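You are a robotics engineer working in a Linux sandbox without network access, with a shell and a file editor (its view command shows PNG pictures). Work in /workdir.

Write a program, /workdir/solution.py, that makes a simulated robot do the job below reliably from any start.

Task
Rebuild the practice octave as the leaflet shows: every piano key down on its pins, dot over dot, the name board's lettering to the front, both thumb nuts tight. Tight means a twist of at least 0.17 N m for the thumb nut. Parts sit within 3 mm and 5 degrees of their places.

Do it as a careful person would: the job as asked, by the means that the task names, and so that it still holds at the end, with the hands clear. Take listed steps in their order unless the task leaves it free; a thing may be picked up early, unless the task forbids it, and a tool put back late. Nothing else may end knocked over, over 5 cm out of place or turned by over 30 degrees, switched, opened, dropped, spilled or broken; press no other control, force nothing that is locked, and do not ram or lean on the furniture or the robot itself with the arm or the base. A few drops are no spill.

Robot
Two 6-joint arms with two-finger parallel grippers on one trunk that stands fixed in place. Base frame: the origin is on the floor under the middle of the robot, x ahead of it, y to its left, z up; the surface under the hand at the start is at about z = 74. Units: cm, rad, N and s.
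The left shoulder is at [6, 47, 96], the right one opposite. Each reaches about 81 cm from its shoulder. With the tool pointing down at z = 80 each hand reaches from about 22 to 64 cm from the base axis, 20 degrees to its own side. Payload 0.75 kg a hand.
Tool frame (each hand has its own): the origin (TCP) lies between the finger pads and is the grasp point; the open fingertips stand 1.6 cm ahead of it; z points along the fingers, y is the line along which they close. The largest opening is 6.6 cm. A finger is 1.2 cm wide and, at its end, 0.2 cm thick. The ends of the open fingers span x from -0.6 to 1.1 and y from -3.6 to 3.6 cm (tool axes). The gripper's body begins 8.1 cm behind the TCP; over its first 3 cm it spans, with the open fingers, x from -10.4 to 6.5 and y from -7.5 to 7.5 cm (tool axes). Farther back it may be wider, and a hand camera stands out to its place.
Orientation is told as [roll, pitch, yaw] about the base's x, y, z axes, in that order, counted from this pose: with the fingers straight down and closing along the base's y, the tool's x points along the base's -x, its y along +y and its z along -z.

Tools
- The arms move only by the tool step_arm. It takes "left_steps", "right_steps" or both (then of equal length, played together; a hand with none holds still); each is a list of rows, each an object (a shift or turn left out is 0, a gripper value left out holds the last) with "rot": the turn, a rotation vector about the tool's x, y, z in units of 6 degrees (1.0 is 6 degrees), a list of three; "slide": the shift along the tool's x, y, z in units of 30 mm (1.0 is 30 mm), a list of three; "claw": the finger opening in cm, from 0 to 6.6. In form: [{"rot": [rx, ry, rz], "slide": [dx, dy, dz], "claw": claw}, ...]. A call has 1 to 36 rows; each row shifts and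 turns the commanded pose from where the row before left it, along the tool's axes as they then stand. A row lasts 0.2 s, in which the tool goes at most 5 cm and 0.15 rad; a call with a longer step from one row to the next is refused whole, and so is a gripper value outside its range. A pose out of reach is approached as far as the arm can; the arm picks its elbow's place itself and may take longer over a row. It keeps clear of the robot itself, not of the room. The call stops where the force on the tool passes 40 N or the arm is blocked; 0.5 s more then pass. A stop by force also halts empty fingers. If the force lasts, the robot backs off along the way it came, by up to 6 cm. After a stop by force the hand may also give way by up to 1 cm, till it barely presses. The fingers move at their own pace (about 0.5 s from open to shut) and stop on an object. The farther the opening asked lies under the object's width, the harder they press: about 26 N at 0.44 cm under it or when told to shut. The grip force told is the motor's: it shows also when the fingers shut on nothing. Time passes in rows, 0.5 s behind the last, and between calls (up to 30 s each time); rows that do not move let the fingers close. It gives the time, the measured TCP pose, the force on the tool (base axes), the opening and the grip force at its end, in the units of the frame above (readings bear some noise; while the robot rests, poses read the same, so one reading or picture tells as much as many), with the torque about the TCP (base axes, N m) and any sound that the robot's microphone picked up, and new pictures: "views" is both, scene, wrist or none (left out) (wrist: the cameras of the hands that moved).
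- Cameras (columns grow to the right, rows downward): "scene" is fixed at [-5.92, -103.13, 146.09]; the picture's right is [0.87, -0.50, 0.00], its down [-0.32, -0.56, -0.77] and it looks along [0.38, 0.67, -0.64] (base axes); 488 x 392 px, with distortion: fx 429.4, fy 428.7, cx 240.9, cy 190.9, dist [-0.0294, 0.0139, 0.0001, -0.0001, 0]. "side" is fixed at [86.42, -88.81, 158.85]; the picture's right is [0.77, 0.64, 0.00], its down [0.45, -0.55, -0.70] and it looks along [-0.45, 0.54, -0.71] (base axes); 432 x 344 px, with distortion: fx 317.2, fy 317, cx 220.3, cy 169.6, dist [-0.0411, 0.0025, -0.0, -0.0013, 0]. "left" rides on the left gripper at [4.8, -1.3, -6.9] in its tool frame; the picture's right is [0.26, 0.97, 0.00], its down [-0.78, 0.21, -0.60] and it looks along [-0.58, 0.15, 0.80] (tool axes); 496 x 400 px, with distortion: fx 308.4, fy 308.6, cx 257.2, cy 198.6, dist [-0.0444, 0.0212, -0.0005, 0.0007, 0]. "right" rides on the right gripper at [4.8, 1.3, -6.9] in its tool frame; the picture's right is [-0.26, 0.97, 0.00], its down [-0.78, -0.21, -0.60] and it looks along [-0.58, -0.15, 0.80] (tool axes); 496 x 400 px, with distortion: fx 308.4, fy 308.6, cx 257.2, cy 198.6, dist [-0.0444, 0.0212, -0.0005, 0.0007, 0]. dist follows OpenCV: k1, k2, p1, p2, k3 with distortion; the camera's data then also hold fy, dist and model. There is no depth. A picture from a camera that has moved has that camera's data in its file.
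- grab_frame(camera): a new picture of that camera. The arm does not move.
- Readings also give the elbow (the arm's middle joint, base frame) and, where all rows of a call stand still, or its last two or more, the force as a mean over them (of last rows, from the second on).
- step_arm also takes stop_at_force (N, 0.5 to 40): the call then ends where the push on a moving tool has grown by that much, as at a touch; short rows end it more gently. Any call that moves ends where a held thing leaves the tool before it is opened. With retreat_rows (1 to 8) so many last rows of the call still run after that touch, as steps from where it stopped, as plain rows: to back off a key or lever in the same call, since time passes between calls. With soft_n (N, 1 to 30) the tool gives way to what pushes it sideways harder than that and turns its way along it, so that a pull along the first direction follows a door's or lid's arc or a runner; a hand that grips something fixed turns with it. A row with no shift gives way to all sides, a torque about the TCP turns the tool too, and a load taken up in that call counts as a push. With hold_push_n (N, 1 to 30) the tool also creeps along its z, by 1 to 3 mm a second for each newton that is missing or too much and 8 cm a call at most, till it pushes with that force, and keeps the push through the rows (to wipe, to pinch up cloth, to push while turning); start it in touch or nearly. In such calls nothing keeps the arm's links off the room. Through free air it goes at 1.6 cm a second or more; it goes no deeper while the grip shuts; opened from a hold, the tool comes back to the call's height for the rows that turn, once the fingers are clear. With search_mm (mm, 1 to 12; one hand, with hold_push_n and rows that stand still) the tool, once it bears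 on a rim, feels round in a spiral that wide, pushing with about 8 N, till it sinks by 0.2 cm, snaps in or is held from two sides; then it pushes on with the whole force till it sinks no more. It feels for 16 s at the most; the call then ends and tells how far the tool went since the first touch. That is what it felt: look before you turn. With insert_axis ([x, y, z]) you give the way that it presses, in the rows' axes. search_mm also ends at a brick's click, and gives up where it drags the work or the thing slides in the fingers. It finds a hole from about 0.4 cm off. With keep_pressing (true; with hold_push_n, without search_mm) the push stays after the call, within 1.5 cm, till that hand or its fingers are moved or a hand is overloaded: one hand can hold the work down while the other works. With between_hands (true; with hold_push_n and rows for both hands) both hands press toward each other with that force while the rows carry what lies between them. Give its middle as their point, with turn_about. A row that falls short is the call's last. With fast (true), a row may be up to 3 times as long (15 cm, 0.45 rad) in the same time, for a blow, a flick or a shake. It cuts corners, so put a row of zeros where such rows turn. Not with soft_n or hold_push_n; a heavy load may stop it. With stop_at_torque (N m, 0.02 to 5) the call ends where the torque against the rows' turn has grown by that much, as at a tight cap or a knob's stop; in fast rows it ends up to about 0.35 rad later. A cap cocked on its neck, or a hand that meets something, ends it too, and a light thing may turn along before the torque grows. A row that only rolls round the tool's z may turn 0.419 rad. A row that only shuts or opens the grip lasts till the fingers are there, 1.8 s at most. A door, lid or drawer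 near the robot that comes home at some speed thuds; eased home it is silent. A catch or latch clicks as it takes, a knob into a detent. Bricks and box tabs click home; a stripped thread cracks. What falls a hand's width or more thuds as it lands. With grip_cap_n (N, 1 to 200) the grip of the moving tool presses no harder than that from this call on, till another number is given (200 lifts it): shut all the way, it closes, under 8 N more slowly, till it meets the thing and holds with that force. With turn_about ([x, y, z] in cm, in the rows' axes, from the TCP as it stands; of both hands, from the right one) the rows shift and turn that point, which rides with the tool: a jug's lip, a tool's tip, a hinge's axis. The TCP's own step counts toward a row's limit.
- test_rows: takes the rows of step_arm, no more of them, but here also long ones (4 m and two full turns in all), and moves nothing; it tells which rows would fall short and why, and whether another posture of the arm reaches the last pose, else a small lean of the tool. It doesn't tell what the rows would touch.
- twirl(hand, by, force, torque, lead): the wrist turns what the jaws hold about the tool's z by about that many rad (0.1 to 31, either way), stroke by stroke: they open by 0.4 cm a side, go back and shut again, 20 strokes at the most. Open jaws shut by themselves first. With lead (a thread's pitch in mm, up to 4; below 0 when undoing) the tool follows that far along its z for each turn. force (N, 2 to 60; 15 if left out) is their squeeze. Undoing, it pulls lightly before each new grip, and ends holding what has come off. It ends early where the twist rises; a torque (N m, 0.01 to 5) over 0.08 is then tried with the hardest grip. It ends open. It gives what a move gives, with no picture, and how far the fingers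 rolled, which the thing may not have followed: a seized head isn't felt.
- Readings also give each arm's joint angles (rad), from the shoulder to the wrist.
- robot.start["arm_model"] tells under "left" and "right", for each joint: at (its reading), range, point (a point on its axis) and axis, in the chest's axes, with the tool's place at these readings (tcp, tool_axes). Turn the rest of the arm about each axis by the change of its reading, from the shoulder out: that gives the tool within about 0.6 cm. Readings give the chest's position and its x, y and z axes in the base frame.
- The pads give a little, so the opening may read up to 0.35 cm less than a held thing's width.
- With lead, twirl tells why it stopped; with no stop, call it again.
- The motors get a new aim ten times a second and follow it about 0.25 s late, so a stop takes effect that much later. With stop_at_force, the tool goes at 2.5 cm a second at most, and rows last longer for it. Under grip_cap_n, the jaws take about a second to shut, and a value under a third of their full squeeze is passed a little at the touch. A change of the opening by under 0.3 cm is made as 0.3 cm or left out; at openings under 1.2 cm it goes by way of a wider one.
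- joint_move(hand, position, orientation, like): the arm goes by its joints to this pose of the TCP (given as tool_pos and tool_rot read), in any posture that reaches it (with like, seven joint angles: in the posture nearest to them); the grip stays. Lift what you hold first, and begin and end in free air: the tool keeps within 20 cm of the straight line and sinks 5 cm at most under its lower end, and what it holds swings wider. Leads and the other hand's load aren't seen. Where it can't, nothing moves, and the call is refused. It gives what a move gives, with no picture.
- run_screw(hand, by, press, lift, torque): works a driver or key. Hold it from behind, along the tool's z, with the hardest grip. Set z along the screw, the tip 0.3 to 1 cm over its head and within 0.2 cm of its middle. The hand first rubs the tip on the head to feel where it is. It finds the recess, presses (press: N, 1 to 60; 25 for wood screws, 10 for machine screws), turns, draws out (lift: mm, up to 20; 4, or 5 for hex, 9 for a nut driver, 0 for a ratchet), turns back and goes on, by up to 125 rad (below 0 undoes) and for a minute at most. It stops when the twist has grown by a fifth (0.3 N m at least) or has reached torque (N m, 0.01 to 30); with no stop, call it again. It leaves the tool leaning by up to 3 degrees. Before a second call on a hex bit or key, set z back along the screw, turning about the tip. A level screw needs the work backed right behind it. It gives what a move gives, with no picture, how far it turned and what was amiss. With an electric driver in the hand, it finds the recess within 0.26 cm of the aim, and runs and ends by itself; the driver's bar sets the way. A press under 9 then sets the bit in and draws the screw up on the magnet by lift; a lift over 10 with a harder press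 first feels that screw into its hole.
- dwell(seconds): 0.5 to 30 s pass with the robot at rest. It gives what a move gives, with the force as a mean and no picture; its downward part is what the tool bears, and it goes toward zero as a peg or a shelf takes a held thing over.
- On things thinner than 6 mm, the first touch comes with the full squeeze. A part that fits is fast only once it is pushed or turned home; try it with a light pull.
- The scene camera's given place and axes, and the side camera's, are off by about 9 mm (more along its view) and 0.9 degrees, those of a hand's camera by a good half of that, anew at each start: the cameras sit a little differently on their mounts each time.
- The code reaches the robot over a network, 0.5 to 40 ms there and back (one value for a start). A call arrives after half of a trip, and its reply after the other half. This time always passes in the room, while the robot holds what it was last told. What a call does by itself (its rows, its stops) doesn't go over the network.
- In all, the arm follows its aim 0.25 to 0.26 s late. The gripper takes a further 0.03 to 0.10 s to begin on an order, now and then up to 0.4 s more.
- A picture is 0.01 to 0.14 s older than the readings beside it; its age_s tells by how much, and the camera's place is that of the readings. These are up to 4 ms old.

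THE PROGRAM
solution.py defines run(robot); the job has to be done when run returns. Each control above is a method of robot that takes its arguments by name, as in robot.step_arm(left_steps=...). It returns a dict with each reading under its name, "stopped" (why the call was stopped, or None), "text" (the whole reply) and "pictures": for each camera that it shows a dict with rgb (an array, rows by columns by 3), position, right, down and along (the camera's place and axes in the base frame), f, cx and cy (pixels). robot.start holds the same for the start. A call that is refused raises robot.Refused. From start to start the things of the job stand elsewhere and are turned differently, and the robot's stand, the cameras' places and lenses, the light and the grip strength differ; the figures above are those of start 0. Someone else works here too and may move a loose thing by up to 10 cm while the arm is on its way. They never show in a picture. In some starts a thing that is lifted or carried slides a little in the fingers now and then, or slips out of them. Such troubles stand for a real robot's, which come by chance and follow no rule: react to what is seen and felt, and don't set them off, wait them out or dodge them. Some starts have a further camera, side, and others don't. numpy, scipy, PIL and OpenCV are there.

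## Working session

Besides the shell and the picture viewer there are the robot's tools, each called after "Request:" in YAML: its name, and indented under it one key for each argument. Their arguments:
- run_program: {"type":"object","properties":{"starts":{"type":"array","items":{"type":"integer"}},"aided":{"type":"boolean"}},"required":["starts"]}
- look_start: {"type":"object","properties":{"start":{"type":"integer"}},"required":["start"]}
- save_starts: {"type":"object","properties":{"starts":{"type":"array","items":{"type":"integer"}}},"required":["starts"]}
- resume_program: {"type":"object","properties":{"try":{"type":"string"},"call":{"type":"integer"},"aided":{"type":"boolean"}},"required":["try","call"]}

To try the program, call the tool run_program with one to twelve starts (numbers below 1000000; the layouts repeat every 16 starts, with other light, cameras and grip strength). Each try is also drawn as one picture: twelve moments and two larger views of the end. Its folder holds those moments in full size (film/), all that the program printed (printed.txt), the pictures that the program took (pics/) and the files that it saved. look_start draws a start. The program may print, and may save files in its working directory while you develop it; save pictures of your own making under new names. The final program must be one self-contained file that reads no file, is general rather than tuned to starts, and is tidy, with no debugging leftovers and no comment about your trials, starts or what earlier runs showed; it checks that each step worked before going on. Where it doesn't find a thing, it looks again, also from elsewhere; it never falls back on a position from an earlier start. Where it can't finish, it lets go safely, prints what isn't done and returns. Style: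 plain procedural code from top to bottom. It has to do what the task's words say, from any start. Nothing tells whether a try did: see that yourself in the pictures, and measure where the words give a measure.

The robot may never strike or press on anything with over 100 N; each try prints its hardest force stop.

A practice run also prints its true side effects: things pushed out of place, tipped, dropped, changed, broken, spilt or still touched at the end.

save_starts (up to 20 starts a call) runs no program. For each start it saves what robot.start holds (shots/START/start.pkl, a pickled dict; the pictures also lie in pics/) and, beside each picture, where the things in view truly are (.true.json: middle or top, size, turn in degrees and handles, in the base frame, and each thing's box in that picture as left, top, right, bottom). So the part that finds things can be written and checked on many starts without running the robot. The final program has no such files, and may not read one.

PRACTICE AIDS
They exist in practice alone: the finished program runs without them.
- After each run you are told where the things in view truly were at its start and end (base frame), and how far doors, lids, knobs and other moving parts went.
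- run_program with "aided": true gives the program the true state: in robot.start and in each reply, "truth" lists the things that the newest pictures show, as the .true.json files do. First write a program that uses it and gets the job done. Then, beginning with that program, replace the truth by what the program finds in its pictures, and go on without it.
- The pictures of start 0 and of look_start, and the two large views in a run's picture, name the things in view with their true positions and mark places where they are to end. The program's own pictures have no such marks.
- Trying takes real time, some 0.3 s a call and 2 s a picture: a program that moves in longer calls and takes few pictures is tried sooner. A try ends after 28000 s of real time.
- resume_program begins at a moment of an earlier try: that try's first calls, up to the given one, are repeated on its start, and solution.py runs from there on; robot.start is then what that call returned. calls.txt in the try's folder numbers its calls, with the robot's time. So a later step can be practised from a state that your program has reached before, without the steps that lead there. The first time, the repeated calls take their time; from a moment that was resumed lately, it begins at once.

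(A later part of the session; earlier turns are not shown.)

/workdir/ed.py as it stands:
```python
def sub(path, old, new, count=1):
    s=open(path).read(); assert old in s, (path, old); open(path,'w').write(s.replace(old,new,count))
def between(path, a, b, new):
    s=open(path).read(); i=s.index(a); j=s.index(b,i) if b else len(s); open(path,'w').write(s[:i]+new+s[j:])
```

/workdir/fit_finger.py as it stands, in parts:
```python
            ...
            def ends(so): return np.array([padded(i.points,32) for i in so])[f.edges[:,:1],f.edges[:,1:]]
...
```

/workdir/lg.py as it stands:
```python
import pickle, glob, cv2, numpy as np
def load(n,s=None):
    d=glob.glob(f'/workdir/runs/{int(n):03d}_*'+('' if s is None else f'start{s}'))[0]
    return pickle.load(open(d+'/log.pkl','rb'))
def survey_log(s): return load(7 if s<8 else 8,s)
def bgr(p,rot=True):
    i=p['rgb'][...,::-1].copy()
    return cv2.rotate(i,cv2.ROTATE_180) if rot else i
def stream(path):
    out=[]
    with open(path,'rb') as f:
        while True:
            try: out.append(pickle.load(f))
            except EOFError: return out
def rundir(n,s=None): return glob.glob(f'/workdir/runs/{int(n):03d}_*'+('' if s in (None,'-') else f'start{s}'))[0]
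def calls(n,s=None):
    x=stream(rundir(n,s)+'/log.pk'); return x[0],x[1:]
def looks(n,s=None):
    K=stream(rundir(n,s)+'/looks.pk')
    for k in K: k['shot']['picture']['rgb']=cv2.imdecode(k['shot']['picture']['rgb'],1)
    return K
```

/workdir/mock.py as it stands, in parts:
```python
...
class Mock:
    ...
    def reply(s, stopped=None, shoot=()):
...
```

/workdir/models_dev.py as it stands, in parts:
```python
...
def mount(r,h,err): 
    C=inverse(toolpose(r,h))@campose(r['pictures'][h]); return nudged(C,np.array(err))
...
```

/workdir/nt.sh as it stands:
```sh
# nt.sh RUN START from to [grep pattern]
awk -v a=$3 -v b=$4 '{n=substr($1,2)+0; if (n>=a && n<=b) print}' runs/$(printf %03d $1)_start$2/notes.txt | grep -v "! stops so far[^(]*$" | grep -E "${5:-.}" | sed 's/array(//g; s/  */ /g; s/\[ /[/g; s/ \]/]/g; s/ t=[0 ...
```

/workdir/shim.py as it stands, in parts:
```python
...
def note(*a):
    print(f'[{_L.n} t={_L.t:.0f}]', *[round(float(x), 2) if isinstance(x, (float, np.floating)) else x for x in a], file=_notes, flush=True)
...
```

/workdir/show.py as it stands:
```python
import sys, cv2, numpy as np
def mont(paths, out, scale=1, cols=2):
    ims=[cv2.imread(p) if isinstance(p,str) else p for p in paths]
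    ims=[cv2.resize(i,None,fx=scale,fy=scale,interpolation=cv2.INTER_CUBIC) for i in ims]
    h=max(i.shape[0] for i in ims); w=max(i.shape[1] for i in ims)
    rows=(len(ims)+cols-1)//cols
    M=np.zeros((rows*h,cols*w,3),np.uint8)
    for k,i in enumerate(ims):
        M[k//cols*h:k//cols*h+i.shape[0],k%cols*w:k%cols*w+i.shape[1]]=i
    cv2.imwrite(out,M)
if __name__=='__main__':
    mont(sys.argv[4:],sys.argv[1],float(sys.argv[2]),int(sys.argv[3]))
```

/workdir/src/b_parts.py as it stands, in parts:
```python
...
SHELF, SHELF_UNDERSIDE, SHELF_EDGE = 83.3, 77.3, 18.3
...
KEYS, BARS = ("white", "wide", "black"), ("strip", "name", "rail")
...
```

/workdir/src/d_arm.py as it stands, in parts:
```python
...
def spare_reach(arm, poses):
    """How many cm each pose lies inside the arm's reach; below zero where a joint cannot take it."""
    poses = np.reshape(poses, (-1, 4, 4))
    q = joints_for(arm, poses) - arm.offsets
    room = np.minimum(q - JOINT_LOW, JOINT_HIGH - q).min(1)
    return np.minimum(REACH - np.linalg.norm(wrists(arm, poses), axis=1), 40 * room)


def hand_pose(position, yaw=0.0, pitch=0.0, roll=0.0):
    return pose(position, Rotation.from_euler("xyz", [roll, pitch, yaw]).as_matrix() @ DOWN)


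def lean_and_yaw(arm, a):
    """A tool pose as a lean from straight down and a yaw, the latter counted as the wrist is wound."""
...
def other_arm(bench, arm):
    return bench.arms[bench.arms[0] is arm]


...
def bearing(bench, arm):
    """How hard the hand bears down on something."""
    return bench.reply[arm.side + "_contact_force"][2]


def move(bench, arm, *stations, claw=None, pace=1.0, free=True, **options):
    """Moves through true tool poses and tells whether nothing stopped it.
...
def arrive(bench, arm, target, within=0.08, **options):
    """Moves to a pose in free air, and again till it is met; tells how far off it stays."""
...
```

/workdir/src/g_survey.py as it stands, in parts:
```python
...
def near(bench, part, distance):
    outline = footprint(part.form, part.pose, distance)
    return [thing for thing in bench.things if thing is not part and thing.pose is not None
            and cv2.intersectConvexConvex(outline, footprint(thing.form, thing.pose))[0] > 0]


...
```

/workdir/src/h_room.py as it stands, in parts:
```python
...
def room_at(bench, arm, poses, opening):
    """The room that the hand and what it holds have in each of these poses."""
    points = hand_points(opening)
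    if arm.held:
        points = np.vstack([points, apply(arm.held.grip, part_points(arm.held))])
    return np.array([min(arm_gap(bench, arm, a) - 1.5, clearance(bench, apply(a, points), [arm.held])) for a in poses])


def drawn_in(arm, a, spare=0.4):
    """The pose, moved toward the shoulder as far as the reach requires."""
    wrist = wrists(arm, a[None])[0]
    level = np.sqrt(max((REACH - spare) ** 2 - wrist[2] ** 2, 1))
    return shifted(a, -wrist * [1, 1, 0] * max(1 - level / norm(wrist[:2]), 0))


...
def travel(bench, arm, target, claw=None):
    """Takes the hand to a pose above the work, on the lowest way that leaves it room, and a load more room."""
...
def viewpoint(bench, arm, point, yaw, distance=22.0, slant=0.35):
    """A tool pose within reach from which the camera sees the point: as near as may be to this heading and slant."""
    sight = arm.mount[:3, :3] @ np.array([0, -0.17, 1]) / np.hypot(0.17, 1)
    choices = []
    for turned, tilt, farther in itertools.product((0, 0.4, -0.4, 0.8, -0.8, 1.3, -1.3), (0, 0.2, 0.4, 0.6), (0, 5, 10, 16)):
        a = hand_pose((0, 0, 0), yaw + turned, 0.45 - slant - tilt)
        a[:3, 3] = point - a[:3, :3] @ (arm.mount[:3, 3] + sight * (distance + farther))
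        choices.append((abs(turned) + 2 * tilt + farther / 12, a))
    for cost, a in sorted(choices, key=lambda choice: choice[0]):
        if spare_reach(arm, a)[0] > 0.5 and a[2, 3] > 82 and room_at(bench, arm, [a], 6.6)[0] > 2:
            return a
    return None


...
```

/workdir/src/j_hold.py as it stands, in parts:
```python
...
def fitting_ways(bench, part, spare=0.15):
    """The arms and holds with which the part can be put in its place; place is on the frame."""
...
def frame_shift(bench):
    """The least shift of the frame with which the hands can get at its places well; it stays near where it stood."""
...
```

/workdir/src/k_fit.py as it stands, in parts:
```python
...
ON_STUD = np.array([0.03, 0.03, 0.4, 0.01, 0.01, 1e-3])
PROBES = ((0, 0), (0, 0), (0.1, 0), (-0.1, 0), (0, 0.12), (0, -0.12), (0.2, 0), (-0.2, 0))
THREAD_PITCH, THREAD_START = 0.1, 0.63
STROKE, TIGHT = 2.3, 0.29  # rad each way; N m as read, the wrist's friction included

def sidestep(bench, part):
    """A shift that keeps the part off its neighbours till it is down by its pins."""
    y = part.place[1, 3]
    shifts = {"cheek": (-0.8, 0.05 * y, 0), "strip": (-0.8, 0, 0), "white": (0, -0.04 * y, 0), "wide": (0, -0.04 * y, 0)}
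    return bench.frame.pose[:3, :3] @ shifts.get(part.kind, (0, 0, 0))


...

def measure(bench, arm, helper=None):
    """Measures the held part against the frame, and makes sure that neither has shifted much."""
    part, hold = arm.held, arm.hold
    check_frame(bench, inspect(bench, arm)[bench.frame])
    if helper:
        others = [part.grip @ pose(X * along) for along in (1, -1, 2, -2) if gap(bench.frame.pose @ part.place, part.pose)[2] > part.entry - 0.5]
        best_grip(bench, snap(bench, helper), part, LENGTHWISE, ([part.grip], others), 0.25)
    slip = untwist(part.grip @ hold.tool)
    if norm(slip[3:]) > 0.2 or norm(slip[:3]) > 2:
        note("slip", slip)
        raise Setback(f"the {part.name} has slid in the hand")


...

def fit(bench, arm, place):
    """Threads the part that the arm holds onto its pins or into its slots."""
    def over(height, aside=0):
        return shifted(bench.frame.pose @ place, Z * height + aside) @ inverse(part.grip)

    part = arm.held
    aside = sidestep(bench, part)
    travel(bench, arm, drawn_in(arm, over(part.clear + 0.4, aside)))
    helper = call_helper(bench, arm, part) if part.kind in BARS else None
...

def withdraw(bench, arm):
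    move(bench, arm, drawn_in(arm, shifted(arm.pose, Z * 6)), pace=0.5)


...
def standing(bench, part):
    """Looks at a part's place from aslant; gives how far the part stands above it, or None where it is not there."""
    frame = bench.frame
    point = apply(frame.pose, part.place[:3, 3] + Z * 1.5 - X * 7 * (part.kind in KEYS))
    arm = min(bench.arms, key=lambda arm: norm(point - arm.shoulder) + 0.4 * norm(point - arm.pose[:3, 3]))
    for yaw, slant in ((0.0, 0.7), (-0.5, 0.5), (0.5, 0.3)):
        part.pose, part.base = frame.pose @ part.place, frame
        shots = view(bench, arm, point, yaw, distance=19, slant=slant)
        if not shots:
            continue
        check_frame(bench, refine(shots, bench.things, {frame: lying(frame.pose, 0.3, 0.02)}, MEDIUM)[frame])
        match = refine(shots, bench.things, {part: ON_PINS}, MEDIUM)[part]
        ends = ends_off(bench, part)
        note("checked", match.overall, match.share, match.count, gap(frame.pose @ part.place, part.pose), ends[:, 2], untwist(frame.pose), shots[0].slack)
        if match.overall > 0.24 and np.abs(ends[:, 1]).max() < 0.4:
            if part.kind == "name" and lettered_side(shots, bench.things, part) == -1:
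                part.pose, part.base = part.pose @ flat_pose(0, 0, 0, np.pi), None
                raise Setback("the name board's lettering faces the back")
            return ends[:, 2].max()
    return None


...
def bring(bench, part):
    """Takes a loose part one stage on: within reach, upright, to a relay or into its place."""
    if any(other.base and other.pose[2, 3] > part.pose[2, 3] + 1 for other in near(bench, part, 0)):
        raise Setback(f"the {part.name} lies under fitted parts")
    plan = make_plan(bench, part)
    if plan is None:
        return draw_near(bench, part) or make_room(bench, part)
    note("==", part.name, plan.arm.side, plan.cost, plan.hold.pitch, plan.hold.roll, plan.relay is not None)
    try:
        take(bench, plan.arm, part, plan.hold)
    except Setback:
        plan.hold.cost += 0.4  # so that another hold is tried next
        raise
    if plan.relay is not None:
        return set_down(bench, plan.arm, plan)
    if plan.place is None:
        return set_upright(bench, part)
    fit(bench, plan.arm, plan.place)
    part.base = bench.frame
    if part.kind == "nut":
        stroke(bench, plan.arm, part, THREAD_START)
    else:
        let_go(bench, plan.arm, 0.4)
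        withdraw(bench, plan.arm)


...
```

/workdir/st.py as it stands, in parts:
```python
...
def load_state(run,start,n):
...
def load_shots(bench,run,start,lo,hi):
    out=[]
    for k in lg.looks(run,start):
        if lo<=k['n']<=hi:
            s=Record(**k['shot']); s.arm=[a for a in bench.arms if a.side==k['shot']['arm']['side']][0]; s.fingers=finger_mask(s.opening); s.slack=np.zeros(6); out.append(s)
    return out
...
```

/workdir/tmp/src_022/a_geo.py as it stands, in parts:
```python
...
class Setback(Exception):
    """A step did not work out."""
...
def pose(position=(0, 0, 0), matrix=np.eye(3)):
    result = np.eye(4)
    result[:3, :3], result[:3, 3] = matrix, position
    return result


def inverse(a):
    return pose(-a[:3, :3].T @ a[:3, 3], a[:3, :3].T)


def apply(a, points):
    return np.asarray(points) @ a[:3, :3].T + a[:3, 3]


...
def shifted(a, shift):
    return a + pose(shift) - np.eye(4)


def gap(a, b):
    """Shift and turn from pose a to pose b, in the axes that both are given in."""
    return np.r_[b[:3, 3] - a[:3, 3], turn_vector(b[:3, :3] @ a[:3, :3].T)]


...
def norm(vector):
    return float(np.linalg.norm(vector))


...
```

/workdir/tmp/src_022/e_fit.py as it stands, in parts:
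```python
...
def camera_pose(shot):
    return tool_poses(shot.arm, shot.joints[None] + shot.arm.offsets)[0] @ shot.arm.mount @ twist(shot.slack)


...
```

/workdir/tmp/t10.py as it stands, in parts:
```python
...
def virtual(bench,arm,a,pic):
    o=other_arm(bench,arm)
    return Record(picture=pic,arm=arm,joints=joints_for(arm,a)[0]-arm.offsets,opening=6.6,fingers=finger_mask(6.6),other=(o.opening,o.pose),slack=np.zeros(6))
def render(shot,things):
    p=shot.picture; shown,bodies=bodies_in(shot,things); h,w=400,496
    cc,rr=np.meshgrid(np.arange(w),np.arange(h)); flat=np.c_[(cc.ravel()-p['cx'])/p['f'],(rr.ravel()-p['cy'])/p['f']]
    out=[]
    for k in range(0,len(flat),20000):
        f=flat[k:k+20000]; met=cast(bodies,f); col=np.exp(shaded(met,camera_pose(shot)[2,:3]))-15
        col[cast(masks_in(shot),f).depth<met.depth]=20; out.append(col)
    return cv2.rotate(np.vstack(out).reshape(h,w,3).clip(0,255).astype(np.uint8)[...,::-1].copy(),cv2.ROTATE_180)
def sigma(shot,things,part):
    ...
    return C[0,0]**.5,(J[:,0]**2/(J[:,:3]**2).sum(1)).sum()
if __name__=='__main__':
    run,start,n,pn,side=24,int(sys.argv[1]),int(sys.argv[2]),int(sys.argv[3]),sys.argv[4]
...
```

```bash
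cd /workdir; grep -n "view(\|viewpoint(" src/*.py
```

```text
src/e_fit.py:40:def in_view(form, a):
src/e_fit.py:51:    shown = [thing for thing, a in placed.items() if in_view(thing.form, a)]
src/h_room.py:150:def viewpoint(bench, arm, point, yaw, distance=22.0, slant=0.35):
src/h_room.py:164:def view(bench, arm, point, yaw, **wishes):
src/h_room.py:166:    a = viewpoint(bench, arm, point, yaw, **wishes)
src/i_start.py:44:            close += view(bench, arm, middle, heading(arm, middle) + turned, distance=24 + 3 * arm.sweeps, slant=slant)
src/i_start.py:104:        shots = [shot for turned in (0, -0.8, 0.8) for shot in view(bench, arm, middle, heading(arm, middle) + turned, distance=distance)]
src/i_start.py:127:        shots += view(bench, arm, middle + shift, yaw, distance=25, slant=0.45)
src/k_fit.py:24:    a = viewpoint(bench, helper, point, -helper.sign * 0.5, distance=20, slant=0.7)
src/k_fit.py:198:        shots = view(bench, arm, point, yaw, distance=19, slant=slant)
src/k_fit.py:308:def review(bench):
src/k_fit.py:312:        shots += view(bench, arm, apply(frame.pose, (x, 5 * arm.sign, 4)), yaw * arm.sign, distance=22, slant=0.6)
```

```bash
cd /workdir; python lk.py 24 85 "[549]" 1.3 1; cp tmp/a.png tmp/b1.png; python lk.py 24 87 "[629]" 1.3 1; cp tmp/a.png tmp/b2.png; python lk.py 24 80 "[561]" 1.3 1; cp tmp/a.png tmp/b3.png;  python lk.py 24 85 "[549]" 1.3 1 p; cp tmp/a.png tmp/b4.png; python lk.py 24 87 "[629]" 1.3 1 p; cp tmp/a.png tmp/b5.png; python lk.py 24 82 "[663]" 1.3 1 p; cp tmp/a.png tmp/b6.png; python -c "
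from show import mont
import cv2
mont([cv2.imread(f'tmp/b{k}.png') for k in range(1,7)],'tmp/a.png',1,3)"
```

```text
(no output)
```

View /workdir/tmp/a.png

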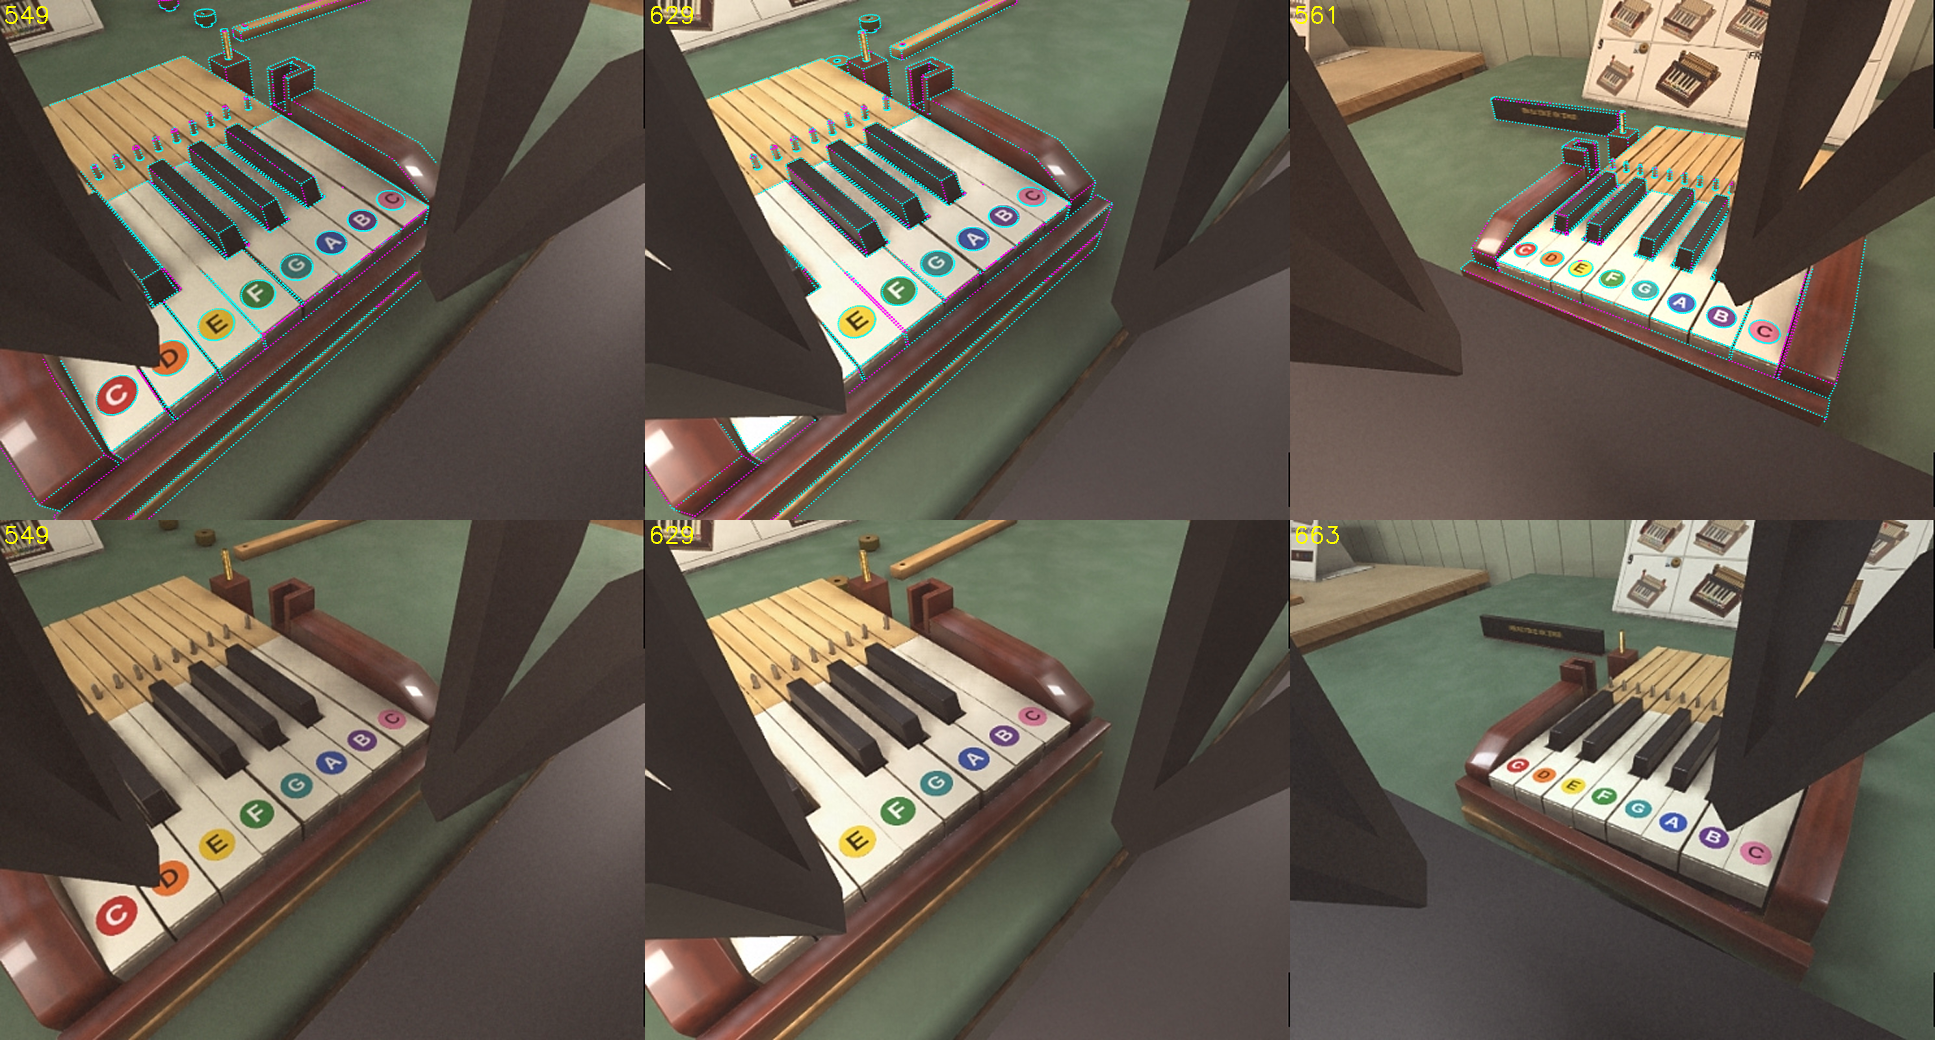

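```bash
cd /workdir; cat t_plan.py; cat > tmp/e39.py <<'EOF'
from ed import *
K='src/k_fit.py'
between(K,'PROBES = ','THREAD_PITCH','''PROBES = ((0, 0), (0, 0), (0.12, 0), (-0.12, 0), (0, 0.12), (0, -0.12), (0.25, 0), (-0.25, 0))  # along and across a part
''')
between(K,'def sidestep','def measure','''def sidestep(bench, arm, part):
    """A shift that keeps the part off its neighbours till it is down by its pins; the strip's end then shows against the keys."""
    y = part.place[1, 3]
    shifts = {"cheek": (-0.8, 0.05 * y, 0), "strip": (-0.8, 3.5 * arm.sign, 0), "white": (0, -0.04 * y, 0), "wide": (0, -0.04 * y, 0)}
    return bench.frame.pose[:3, :3] @ shifts.get(part.kind, (0, 0, 0))


def call_helper(bench, arm, part):
    """Brings the free hand's camera to where it sees an end of the long part that the arm holds over its place."""
    helper = other_arm(bench, arm)
    point = apply(bench.frame.pose, part.place[:3, 3] + (0, helper.sign * 8, part.entry + 2 * (part.kind == "strip")))
    a = viewpoint(bench, helper, point, -helper.sign * 0.5, distance=20, slant=0.7)
    if a is None:
        return None
    travel(bench, helper, a, claw=6.6)
    return helper


''')
between(K,'def fit(','def withdraw','''def over(bench, part, place, height, aside=0):
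    """The tool's pose that holds the part so high above a place on the frame."""
    return shifted(bench.frame.pose @ place, Z * height + aside) @ inverse(part.grip)


def come_down(bench, arm, place, helper):
    """Measures the held part high above its place, and brings it down to the tips of its pins, but a little aside."""
    part = arm.held
    aside = sidestep(bench, arm, part)
    measure(bench, arm, helper)
    if part.clear > part.entry + 1:
        arrive(bench, arm, drawn_in(arm, over(bench, part, place, part.clear, aside)), 0.25)
        if helper:
            measure(bench, arm, helper)
        arrive(bench, arm, drawn_in(arm, over(bench, part, place, part.entry + 0.1, aside), 0.1), 0.25, pace=0.5)
        measure(bench, arm)


def thread(bench, arm, place, aside, helper):
    """Tries to get the held part down on its place; tells whether it went, and else lifts it off again."""
    part = arm.held
    arrive(bench, arm, over(bench, part, place, part.entry, aside), 0.12, pace=0.5)
    measure(bench, arm, helper)
    hover = over(bench, part, place, part.entry, aside)
    if max(np.abs(gap(hover @ part.grip, part.pose)) * [1, 1, 0.4, 12, 12, 12]) > 0.1:
        arrive(bench, arm, hover, 0.1)
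    note("hover", gap(bench.frame.pose @ place, part.pose), bearing(bench, arm))
    (work_in if part.kind == "name" else lower)(bench, arm, shifted(bench.frame.pose @ place, aside))
    if part.kind != "strip":  # there the fingers press keys down, which would mislead the cameras
        measure(bench, arm, helper)
    error = gap(bench.frame.pose @ place, part.pose)
    note("threaded", error, bench.reply[arm.side + "_contact_force"])
    if error[2] < part.drop + part.leeway and norm(error[:2]) < 0.4 and norm(error[3:5]) < 0.04:
        return True
    move(bench, arm, shifted(arm.pose, Z * (part.entry - error[2] + part.form.high[0] * norm(error[3:5]))), pace=0.3)
    measure(bench, arm, helper)
    return False


def fit(bench, arm, place):
    """Threads the part that the arm holds onto its pins or into its slots."""
    part = arm.held
    high = drawn_in(arm, over(bench, part, place, part.clear + 0.4, sidestep(bench, arm, part)))
    travel(bench, arm, high)
    helper = call_helper(bench, arm, part) if part.kind in BARS else None
    come_down(bench, arm, place, helper)
    for probe in PROBES:
        if thread(bench, arm, place, (bench.frame.pose @ place)[:3, :2] @ probe, None if part.kind == "strip" else helper):
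            return
        if part.kind == "strip":
            arrive(bench, arm, high, 0.3, pace=0.5)
            come_down(bench, arm, place, helper)
    raise Setback(f"the {part.name} does not go in")


''')
sub(K,'if match.overall > 0.24 and np.abs(ends[:, 1]).max() < 0.4:','if match.overall > 0.24 and np.abs(ends[:, 1]).max() < 0.4 and ends[:, 2].min() > -0.9:')
sub(K,'''    if any(other.base and other.pose[2, 3] > part.pose[2, 3] + 1 for other in near(bench, part, 0)):''',
'''    if any(other.base and other.kind in ("name", "rail", "nut") and other.pose[2, 3] > part.pose[2, 3] + 1 for other in near(bench, part, 0)):''')
H='src/h_room.py'
sub(H,'''        choices.append((abs(turned) + 2 * tilt + farther / 12, a))
''','''        choices.append((abs(turned) + 2 * tilt + farther / 12 + 1.5 * behind_shelf(point, apply(a, arm.mount[:3, 3])), a))
''')
sub(H,'''def viewpoint(''','''def behind_shelf(point, eye):
    """Whether the shelf's edge hides a point before it, or nearly, from an eye above the shelf."""
    return eye[0] < SHELF_EDGE < point[0] and np.interp(SHELF_EDGE, (eye[0], point[0]), (eye[2], point[2] - 2)) < SHELF


def viewpoint(''')
EOF
python - < tmp/e39.py
```

```text
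# plan feasibility on the 16 layouts: python t_plan.py "range(16)"
from st import *
import dev, lg, re
class Stop(Exception): pass
def mw(*a): raise Stop
dev.make_way=mw
N=[]
dev.note=lambda *a: N.append(a)
LAY=pickle.load(open('tmp/layouts.pkl','rb'))
for L in eval(sys.argv[1]):
    run,st=(19,32+L) if L<8 else (22,64+L)
    cps=sorted(int(re.search(r'state_(\d+)',f).group(1)) for f in glob.glob(lg.rundir(run,st)+'/state_*'))
    old=pickle.load(open(f'{lg.rundir(run,st)}/state_{[c for c in cps if c][0]}.pkl','rb'))
    bench=load_state(22,72,38); t=time.time()
    if old['backdrop'].shape==bench.backdrop.shape: bench.backdrop=old['backdrop'].astype(float)
    else: print('no backdrop')
    for a in bench.arms: a.trim=np.eye(4); a.offsets=np.zeros(6)
    f,poses=LAY[L]; bench.frame.pose=bench.home=f; out=[]
    for p,a in zip(bench.parts,poses): p.pose=a; p.base=None
    sh=frame_shift(bench); out.append(f'{time.time()-t:.0f}s way{len(in_the_way(bench,sh))}')
    try: sh.any() and shift_frame(bench,sh)
    except Stop: bench.frame.pose=shifted(f,sh); out.append(str(sh[:2]))
    for p in bench.parts:
        try: pl=make_plan(bench,p)
        except Setback as e: out.append(repr(e)); continue
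        if pl is None:
            try: draw_near(bench,p)
            except (Stop,Setback) as e: out.append(repr(e)+str([round(float(np.ravel(x)[0]),1) for x in N[-1][3:]]))
        if pl is not None and pl.hold.roll: out.append(f'roll{pl and pl.hold.roll}')
        if pl is None: out.append(f'{p.kind[:2]}:NONE{untwist(p.pose)[[0,1,5]].round(1)}')
        else:
            sp=spare_reach(pl.arm,p.pose@pl.hold.tool)[0]; sf=9 if pl.place is None else spare_reach(pl.arm,shifted(bench.frame.pose@pl.place,Z*p.entry)@pl.hold.tool)[0]
            if p.kind not in KEYS or min(sp,sf)<1.5: out.append(f"{p.kind[:2]}:{pl.arm.side[0]}{'' if pl.relay is None else '^' if pl.relay[2,3]>80 else '*'}{pl.cost:.1f}"+(f'(p{sp:.1f})' if sp<1.5 else '')+(f'(f{sf:.1f})' if sf<1.5 else ''))
        p.pose=bench.frame.pose@p.place; p.base=bench.frame
    print(L,round(time.time()-t),' '.join(out),flush=True)
```

```bash
cd /workdir; cat > tmp/t11.py <<'EOF'
from st import *
import dev, lg, re
exec(open('tmp/t10.py').read().split("if __name__")[0])
LAY=pickle.load(open('tmp/layouts.pkl','rb'))
ims=[]
for L in eval(sys.argv[1]):
    b=load_state(22,72,38); pic=load_shots(b,22,72,38,50)[0].picture
    for a in b.arms: a.trim=np.eye(4); a.offsets=np.zeros(6)
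    f,poses=LAY[L]; b.frame.pose=b.home=f
    for p,a in zip(b.parts,poses): p.pose=a; p.base=None
    b.frame.pose=shifted(f,frame_shift(b))
    for p in b.parts[:15]: p.pose=b.frame.pose@p.place; p.base=b.frame
    part=b.parts[15]
    for arm in b.arms:
        helper=other_arm(b,arm); ways=[w for w in fitting_ways(b,part) if w.arm is arm]
        if not ways: continue
        way=min(ways,key=lambda w:w.cost)
        if way.cost>3: continue
        part.pose=shifted(b.frame.pose@way.place,Z*part.clear+sidestep(b,arm,part)); arm.pose=part.pose@way.hold.tool; part.holder=arm; arm.held=part; part.grip=inverse(way.hold.tool); arm.opening=1.0
        point=apply(b.frame.pose,part.place[:3,3]+(0,helper.sign*8,part.entry+2))
        a=viewpoint(b,helper,point,-helper.sign*.5,distance=20,slant=.7)
        if a is None: print(L,arm.side,'none'); continue
        s=virtual(b,helper,a,pic); im=render(s,b.things); cv2.putText(im,f'{L}{arm.side[0]}',(5,35),0,1.2,(0,255,255),2); ims.append(im)
        print(L,arm.side,b.frame.pose[:2,3].round(1),round(way.cost,1),np.round(sigma(s,b.things,part),2),'cam',(camera_pose(s)[:3,3]-point).round(0),'yaw',round(lean_and_yaw(helper,a)[1],1),spare_reach(helper,a).round(1),room_at(b,helper,[a],6.6).round(1),flush=True)
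        arm.held=part.holder=None; arm.pose=hand_pose((30,arm.sign*52,99))
mont(ims,'/workdir/tmp/a.png',.75,5)
EOF
python - "[0,2,4,5,11,13,15]" < tmp/t11.py
```

```text
0 right [ 23.2 -25. ] 0.0 [0.08 8.51] cam [-12.  11.  19.] yaw -0.9 [4.4] [3.]
2 right [ 24.1 -16.4] 0.0 [ 0.06 11.9 ] cam [-16.   5.  19.] yaw -0.5 [7.9] [3.]
2 left [ 24.1 -16.4] 1.4 [ 0.05 13.84] cam [-13.  -4.  15.] yaw 0.5 [13.] [2.9]
4 right [25.1 -4.4] 0.0 [ 0.05 12.02] cam [-15.   6.  12.] yaw -0.5 [19.5] [2.6]
4 left [25.1 -4.4] 0.0 [ 0.05 12.86] cam [-13.  -4.  15.] yaw 0.5 [22.3] [2.8]
5 right [ 24.1 -15.9] 0.0 [ 0.06 11.9 ] cam [-16.   5.  19.] yaw -0.5 [8.4] [3.]
5 left [ 24.1 -15.9] 1.4 [ 0.05 13.83] cam [-13.  -4.  15.] yaw 0.5 [13.5] [3.]
11 right [ 26.1 -20. ] 0.0 [ 0.05 11.88] cam [-15.   6.  12.] yaw -0.5 [7.8] [2.7]
13 right [27.7 -3.3] 0.0 [ 0.05 12.04] cam [-15.   6.  12.] yaw -0.5 [18.9] [2.6]
13 left [27.7 -3.3] 0.0 [ 0.05 12.85] cam [-13.  -4.  15.] yaw 0.5 [22.2] [2.8]
15 right [ 23.3 -15.1] 0.0 [0.09 8.2 ] cam [-12.  11.  19.] yaw -0.9 [13.7] [3.]
15 left [ 23.3 -15.1] 0.9 [0.08 8.72] cam [-10.  -9.  15.] yaw 0.9 [11.] [3.]
```

View /workdir/tmp/a.png

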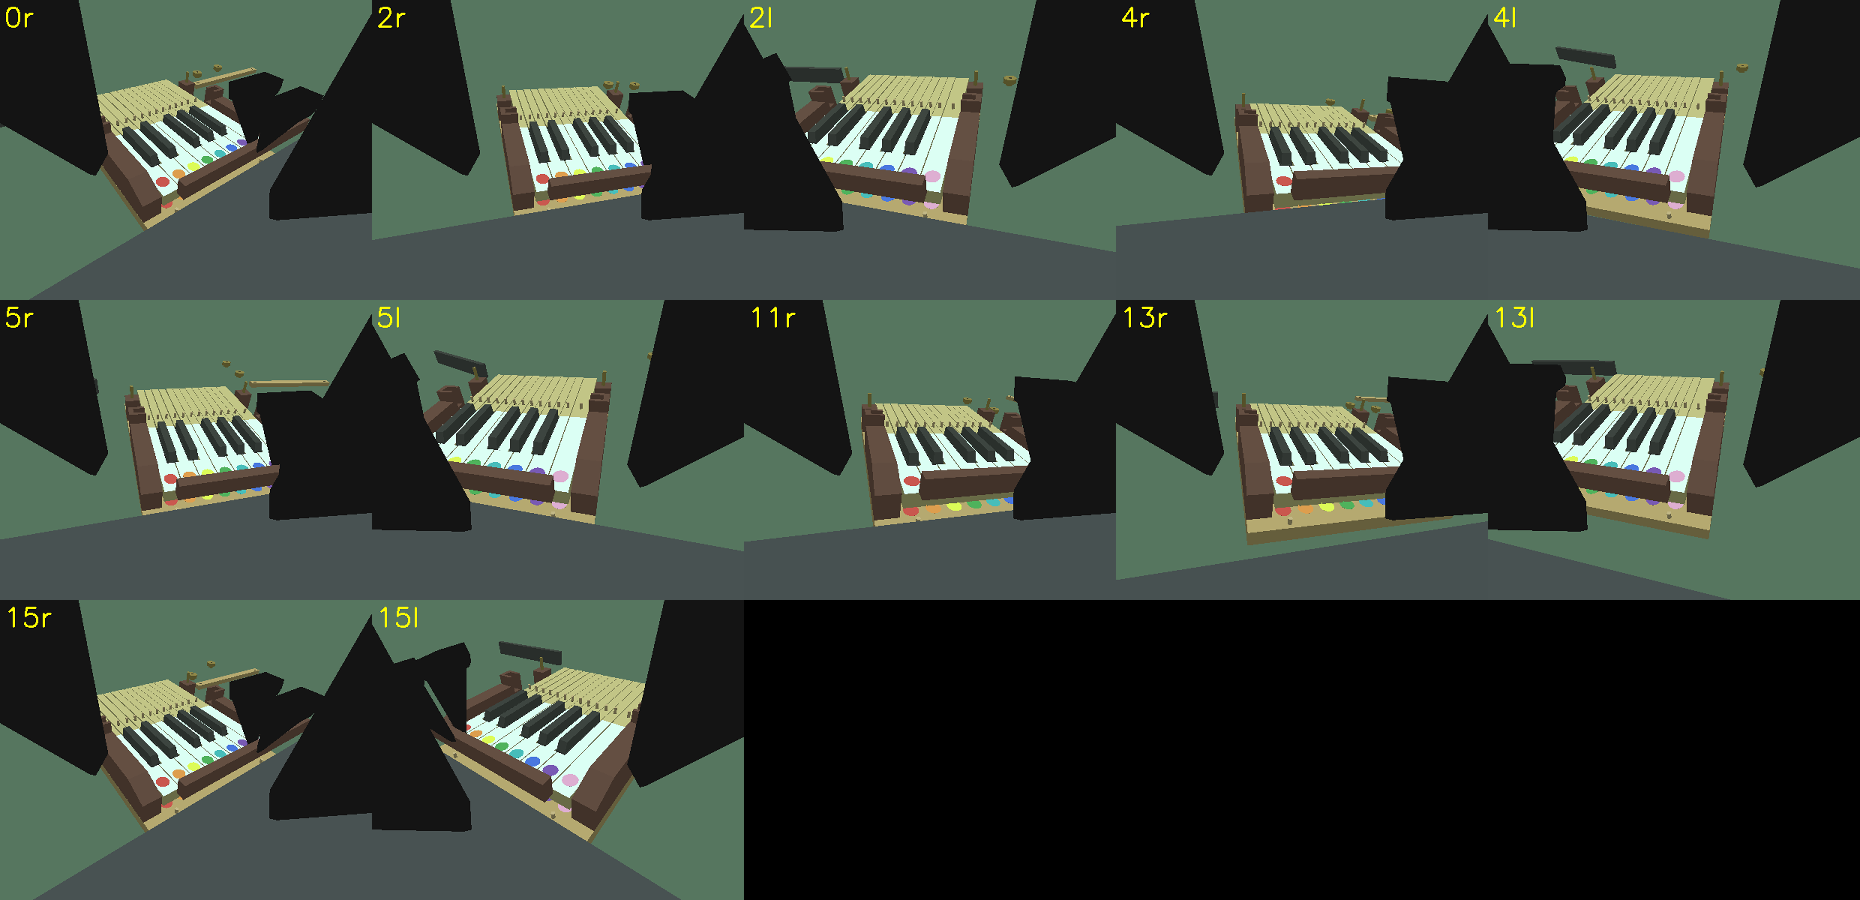

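```bash
cd /workdir; W=200 ./nt.sh 24 81 395 520 | grep -v "checkpoint" | head -70
```

```text
[396] GUESSES 25 0.4 0.4
[396] inspect 0.4 0.4 83.0 0.48 788.0 [0.001 -0.004 0.007 0.001 -0.001 0.] [-0.178 0.08 0.231 -0.006 0.003 0.003]
[398] inspect 0.41 0.43 77.0 0.43 755.0 [0.014 -0.008 -0.027 0.001 -0.003 0.] [-0.142 0.076 0.267 -0.005 0.001 -0.001]
[398] hover [0.028 0.002 3.259 -0.005 0. 0.003] -2.2
[399] down [0.003 -0.016 2.246 0. 0.003 0.005] [-2.9, -2.0, -1.8]
[400] down [0.123 -0.006 1.201 -0.001 0.001 0.002] [4.4, 3.6, -0.6]
[401] inspect 0.5 0.25 81.0 0.4 692.0 [0.064 -0.006 -0.018 0.004 -0.001 0.002] [-0.12 0.096 0.27 -0.004 -0.001 -0.002]
[401] threaded [0.186 -0.004 1.188 0.001 -0.001 0.004] [4.1, 3.6, -1.0]
[405] checked 0.54 0.54 100.0 [-0.005 0.102 0.077 -0.002 -0.002 -0.006] [0.058 0.096] [24.635 -16.269 74. 0. -0. -0.01] [-0.108 0.04 0.218 -0.002 -0.002 -0.001]
[405] == black key right 0.0 0 0 False
[407] sight black key right 0.68 0.65 151.0 [0.104 -0.016 -0. -0. 0. 0.001] [-0.136 0.096 0.223 -0.003 0.001 0.002]
[410] sight black key right 0.65 0.55 116.0 [0.006 0.043 -0. -0. 0. 0.004] [-0.071 0.126 0.261 -0.002 -0.003 -0.]
[412] gripped 1.15 [-0.141 -0.058 -0.044 -0.003 0.002 -0.001]
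[414] inspect 0.68 0.52 120.0 0.49 199.0 [0.058 0.006 -0.207 0.005 -0.008 -0.] [-0.149 0.121 0.279 -0.001 0.003 0.003]
[416] GUESSES 25 0.45 0.45
[416] inspect 0.45 0.46 85.0 0.53 778.0 [0.006 -0.003 0.007 0.001 -0.002 -0.] [-0.08 0.105 0.223 -0.003 -0.005 -0.002]
[418] inspect 0.46 0.49 79.0 0.51 776.0 [0.02 -0.008 -0.025 0.002 -0.007 -0.] [-0.111 0.143 0.231 0.001 -0.004 0.001]
[418] hover [0.008 -0.061 3.263 0.001 -0.006 0.] -2.2
[419] down [-0.134 -0.055 2.196 -0.003 0.006 0.001] [-0.5, -0.7, -1.0]
[420] down [0.006 -0.028 1.126 -0.004 -0. -0.004] [-0.6, -1.2, -2.4]
[421] inspect 0.66 0.51 82.0 0.46 744.0 [0.005 -0.018 -0.06 0.001 0.002 0.001] [-0.129 0.15 0.24 -0.001 -0.004 0.004]
[421] threaded [0.012 -0.068 1.09 -0.004 0.001 -0.005] [-2.8, -1.9, -2.2]
[425] checked 0.52 0.51 81.0 [-0.055 0.009 0.068 0.017 -0.002 -0.001] [0.052 0.084] [24.715 -16.271 74. -0. -0. -0.012] [-0.117 0.093 0.257 -0.002 -0.001 -0.001]
[425] == black key right 0.0 0 0 False
[427] sight black key right 0.66 0.62 145.0 [-0.018 -0.097 -0. -0. 0. 0.001] [-0.014 0.037 -0.048 -0. -0. -0.]
[429] sight black key right 0.73 0.43 168.0 [0.016 -0.038 -0. -0. 0. 0.001] [-0.004 0.056 -0.07 0.001 -0.001 -0.001]
[431] gripped 1.15 [0.079 0.018 -0.051 -0.001 -0.001 -0.001]
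[433] inspect 0.46 0.42 121.0 0.0 0.0 [-0.053 0.013 -0.025 0. -0.001 -0.] [0. 0. 0. 0. 0. 0.]
[435] inspect 0.42 0.44 78.0 0.54 561.0 [0.018 -0.008 -0.069 0.002 -0.001 0.] [-0.049 0.202 0.234 -0.003 -0.008 -0.003]
[438] inspect 0.51 0.52 121.0 0.55 629.0 [-0.087 0.047 0.296 -0.003 0.011 0.] [-0.029 0.224 0.239 0. -0.009 -0.002]
[441] hover [-0.057 -0.053 3.321 -0. 0.003 0.003] -1.0
[442] down [-0.12 0.014 2.275 0.001 0.001 -0.006] [-2.7, -2.1, -1.5]
[443] down [-0.023 0.002 1.304 -0. -0.004 -0.004] [1.2, 0.3, 0.0]
[444] inspect 0.58 0.48 82.0 0.46 645.0 [0.068 0.021 -0.207 0.013 -0.012 -0.] [-0.085 0.192 0.217 -0.002 -0.007 0.001]
[444] threaded [0.02 -0.008 1.098 0.015 -0.019 -0.006] [2.7, 1.7, 0.1]
[448] checked 0.6 0.61 113.0 [-0.047 0.053 0.098 0.027 -0.001 -0.003] [0.089 0.108] [24.688 -16.259 74. -0. -0. -0.011] [-0.128 0.064 0.207 -0.002 -0. -0.]
[448] == cheek block left 10.86 0.45 -0.7 True
[451] sight cheek block left 0.71 0.72 109.0 [0.163 -0.007 0. 0. 0. 0.009] [0.22 0.058 0.066 0.001 -0.002 -0.001]
[453] sight cheek block left 0.62 0.54 115.0 [0.135 -0.006 0. 0. 0. -0.002] [0.114 0.03 0.121 0.003 -0.005 -0.001]
[456] SETBACK the hand met something
[457] ! stopped in row 1 (left hand): the held thing left the tool; the commanded pose is now the measured one
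[457] == cheek block left 13.74 -0.45 0.7 True
[459] sight cheek block left 0.6 0.51 98.0 [0.148 -0.317 0. 0. 0. -0.074] [-0.219 -0.102 -0.044 0.005 -0.006 0.003]
[462] sight cheek block left 0.49 0.36 131.0 [0.039 -0.103 0. -0. 0. -0.004] [-0.207 -0.132 0.044 0.004 -0.003 0.001]
[464] ! left hand out of reach, approached as far as the arm can: row 1 (row 1: joint 2 at its end (1 is at the shoulder); short by 0.7 cm and 0.017 rad)
[465] ! left hand out of reach, approached as far as the arm can: row 2 (row 2: joint 2 at its end (1 is at the shoulder); short by 0.6 cm and 0.017 rad)
[465] SETBACK the hand met something
[466] == cheek block left 15.8 -0.2 0.8 True
[468] sight cheek block left 0.62 0.68 134.0 [0.034 -0.316 -0. 0. -0. -0.024] [-0.212 0.069 0.219 0.003 -0.008 0.006]
[470] sight cheek block left 0.57 0.5 130.0 [-0.019 0.126 -0. -0. -0. -0.] [-0.192 -0.013 0.008 0.002 -0.007 0.003]
[473] SETBACK the hand met something
[474] draw near cheek block left [-6. -0.072 0.] [-8.191] -0.89
[476] sight name board left 0.52 0.54 149.0 [0.205 -0.09 0. -0. 0. 0.005] [0.01 -0.001 0.004 -0. 0. -0.]
[478] sight name board left 0.5 0.5 192.0 [0.027 0.087 0. 0. -0. 0.001] [0.005 -0.016 0.013 0. 0. 0.]
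[480] gripped 0.9 [0.018 0.075 -0.136 0.004 0.007 -0.002]
[482] inspect 0.35 0.0 74.0 0.0 0.0 [-0. 0.007 0.002 -0.005 -0. 0.001] [0.006 0.008 -0.011 0. -0. 0.]
[485] inspect 0.56 0.0 74.0 0.39 103.0 [-0. 0.027 0.015 0.003 -0. 0.001] [0.254 -0.062 -0.082 0.001 0.003 -0.]
[488] set down [0.029 0.055 0.103 0.002 0.002 0.001] -1.1
[490] == cheek block left 15.89 0.3 -0.8 True
[490] SETBACK there is no free way for the hand
[491] == cheek block left 16.12 -0.3 0.8 True
[491] SETBACK there is no free way for the hand
[491] == cheek block left 16.29 0.3 -0.8 True
[491] SETBACK there is no free way for the hand
[491] == cheek block left 16.33 -0.45 0.8 True
[493] sight cheek block left 0.58 0.38 137.0 [0.181 -0.198 -0. -0. -0. -0.003] [-0.268 -0.072 0.017 0.007 -0.005 0.006]
[495] sight cheek block left 0.48 0.28 129.0 [0.036 -0.011 0. -0. -0. 0.001] [-0.191 -0.135 -0.005 0.005 -0.006 0.001]
[498] SETBACK the hand met something
[499] draw near cheek block left [-7.032 7.11 0.] [-8.185] -0.89
[499] SETBACK the hands cannot get at the cheek block
```

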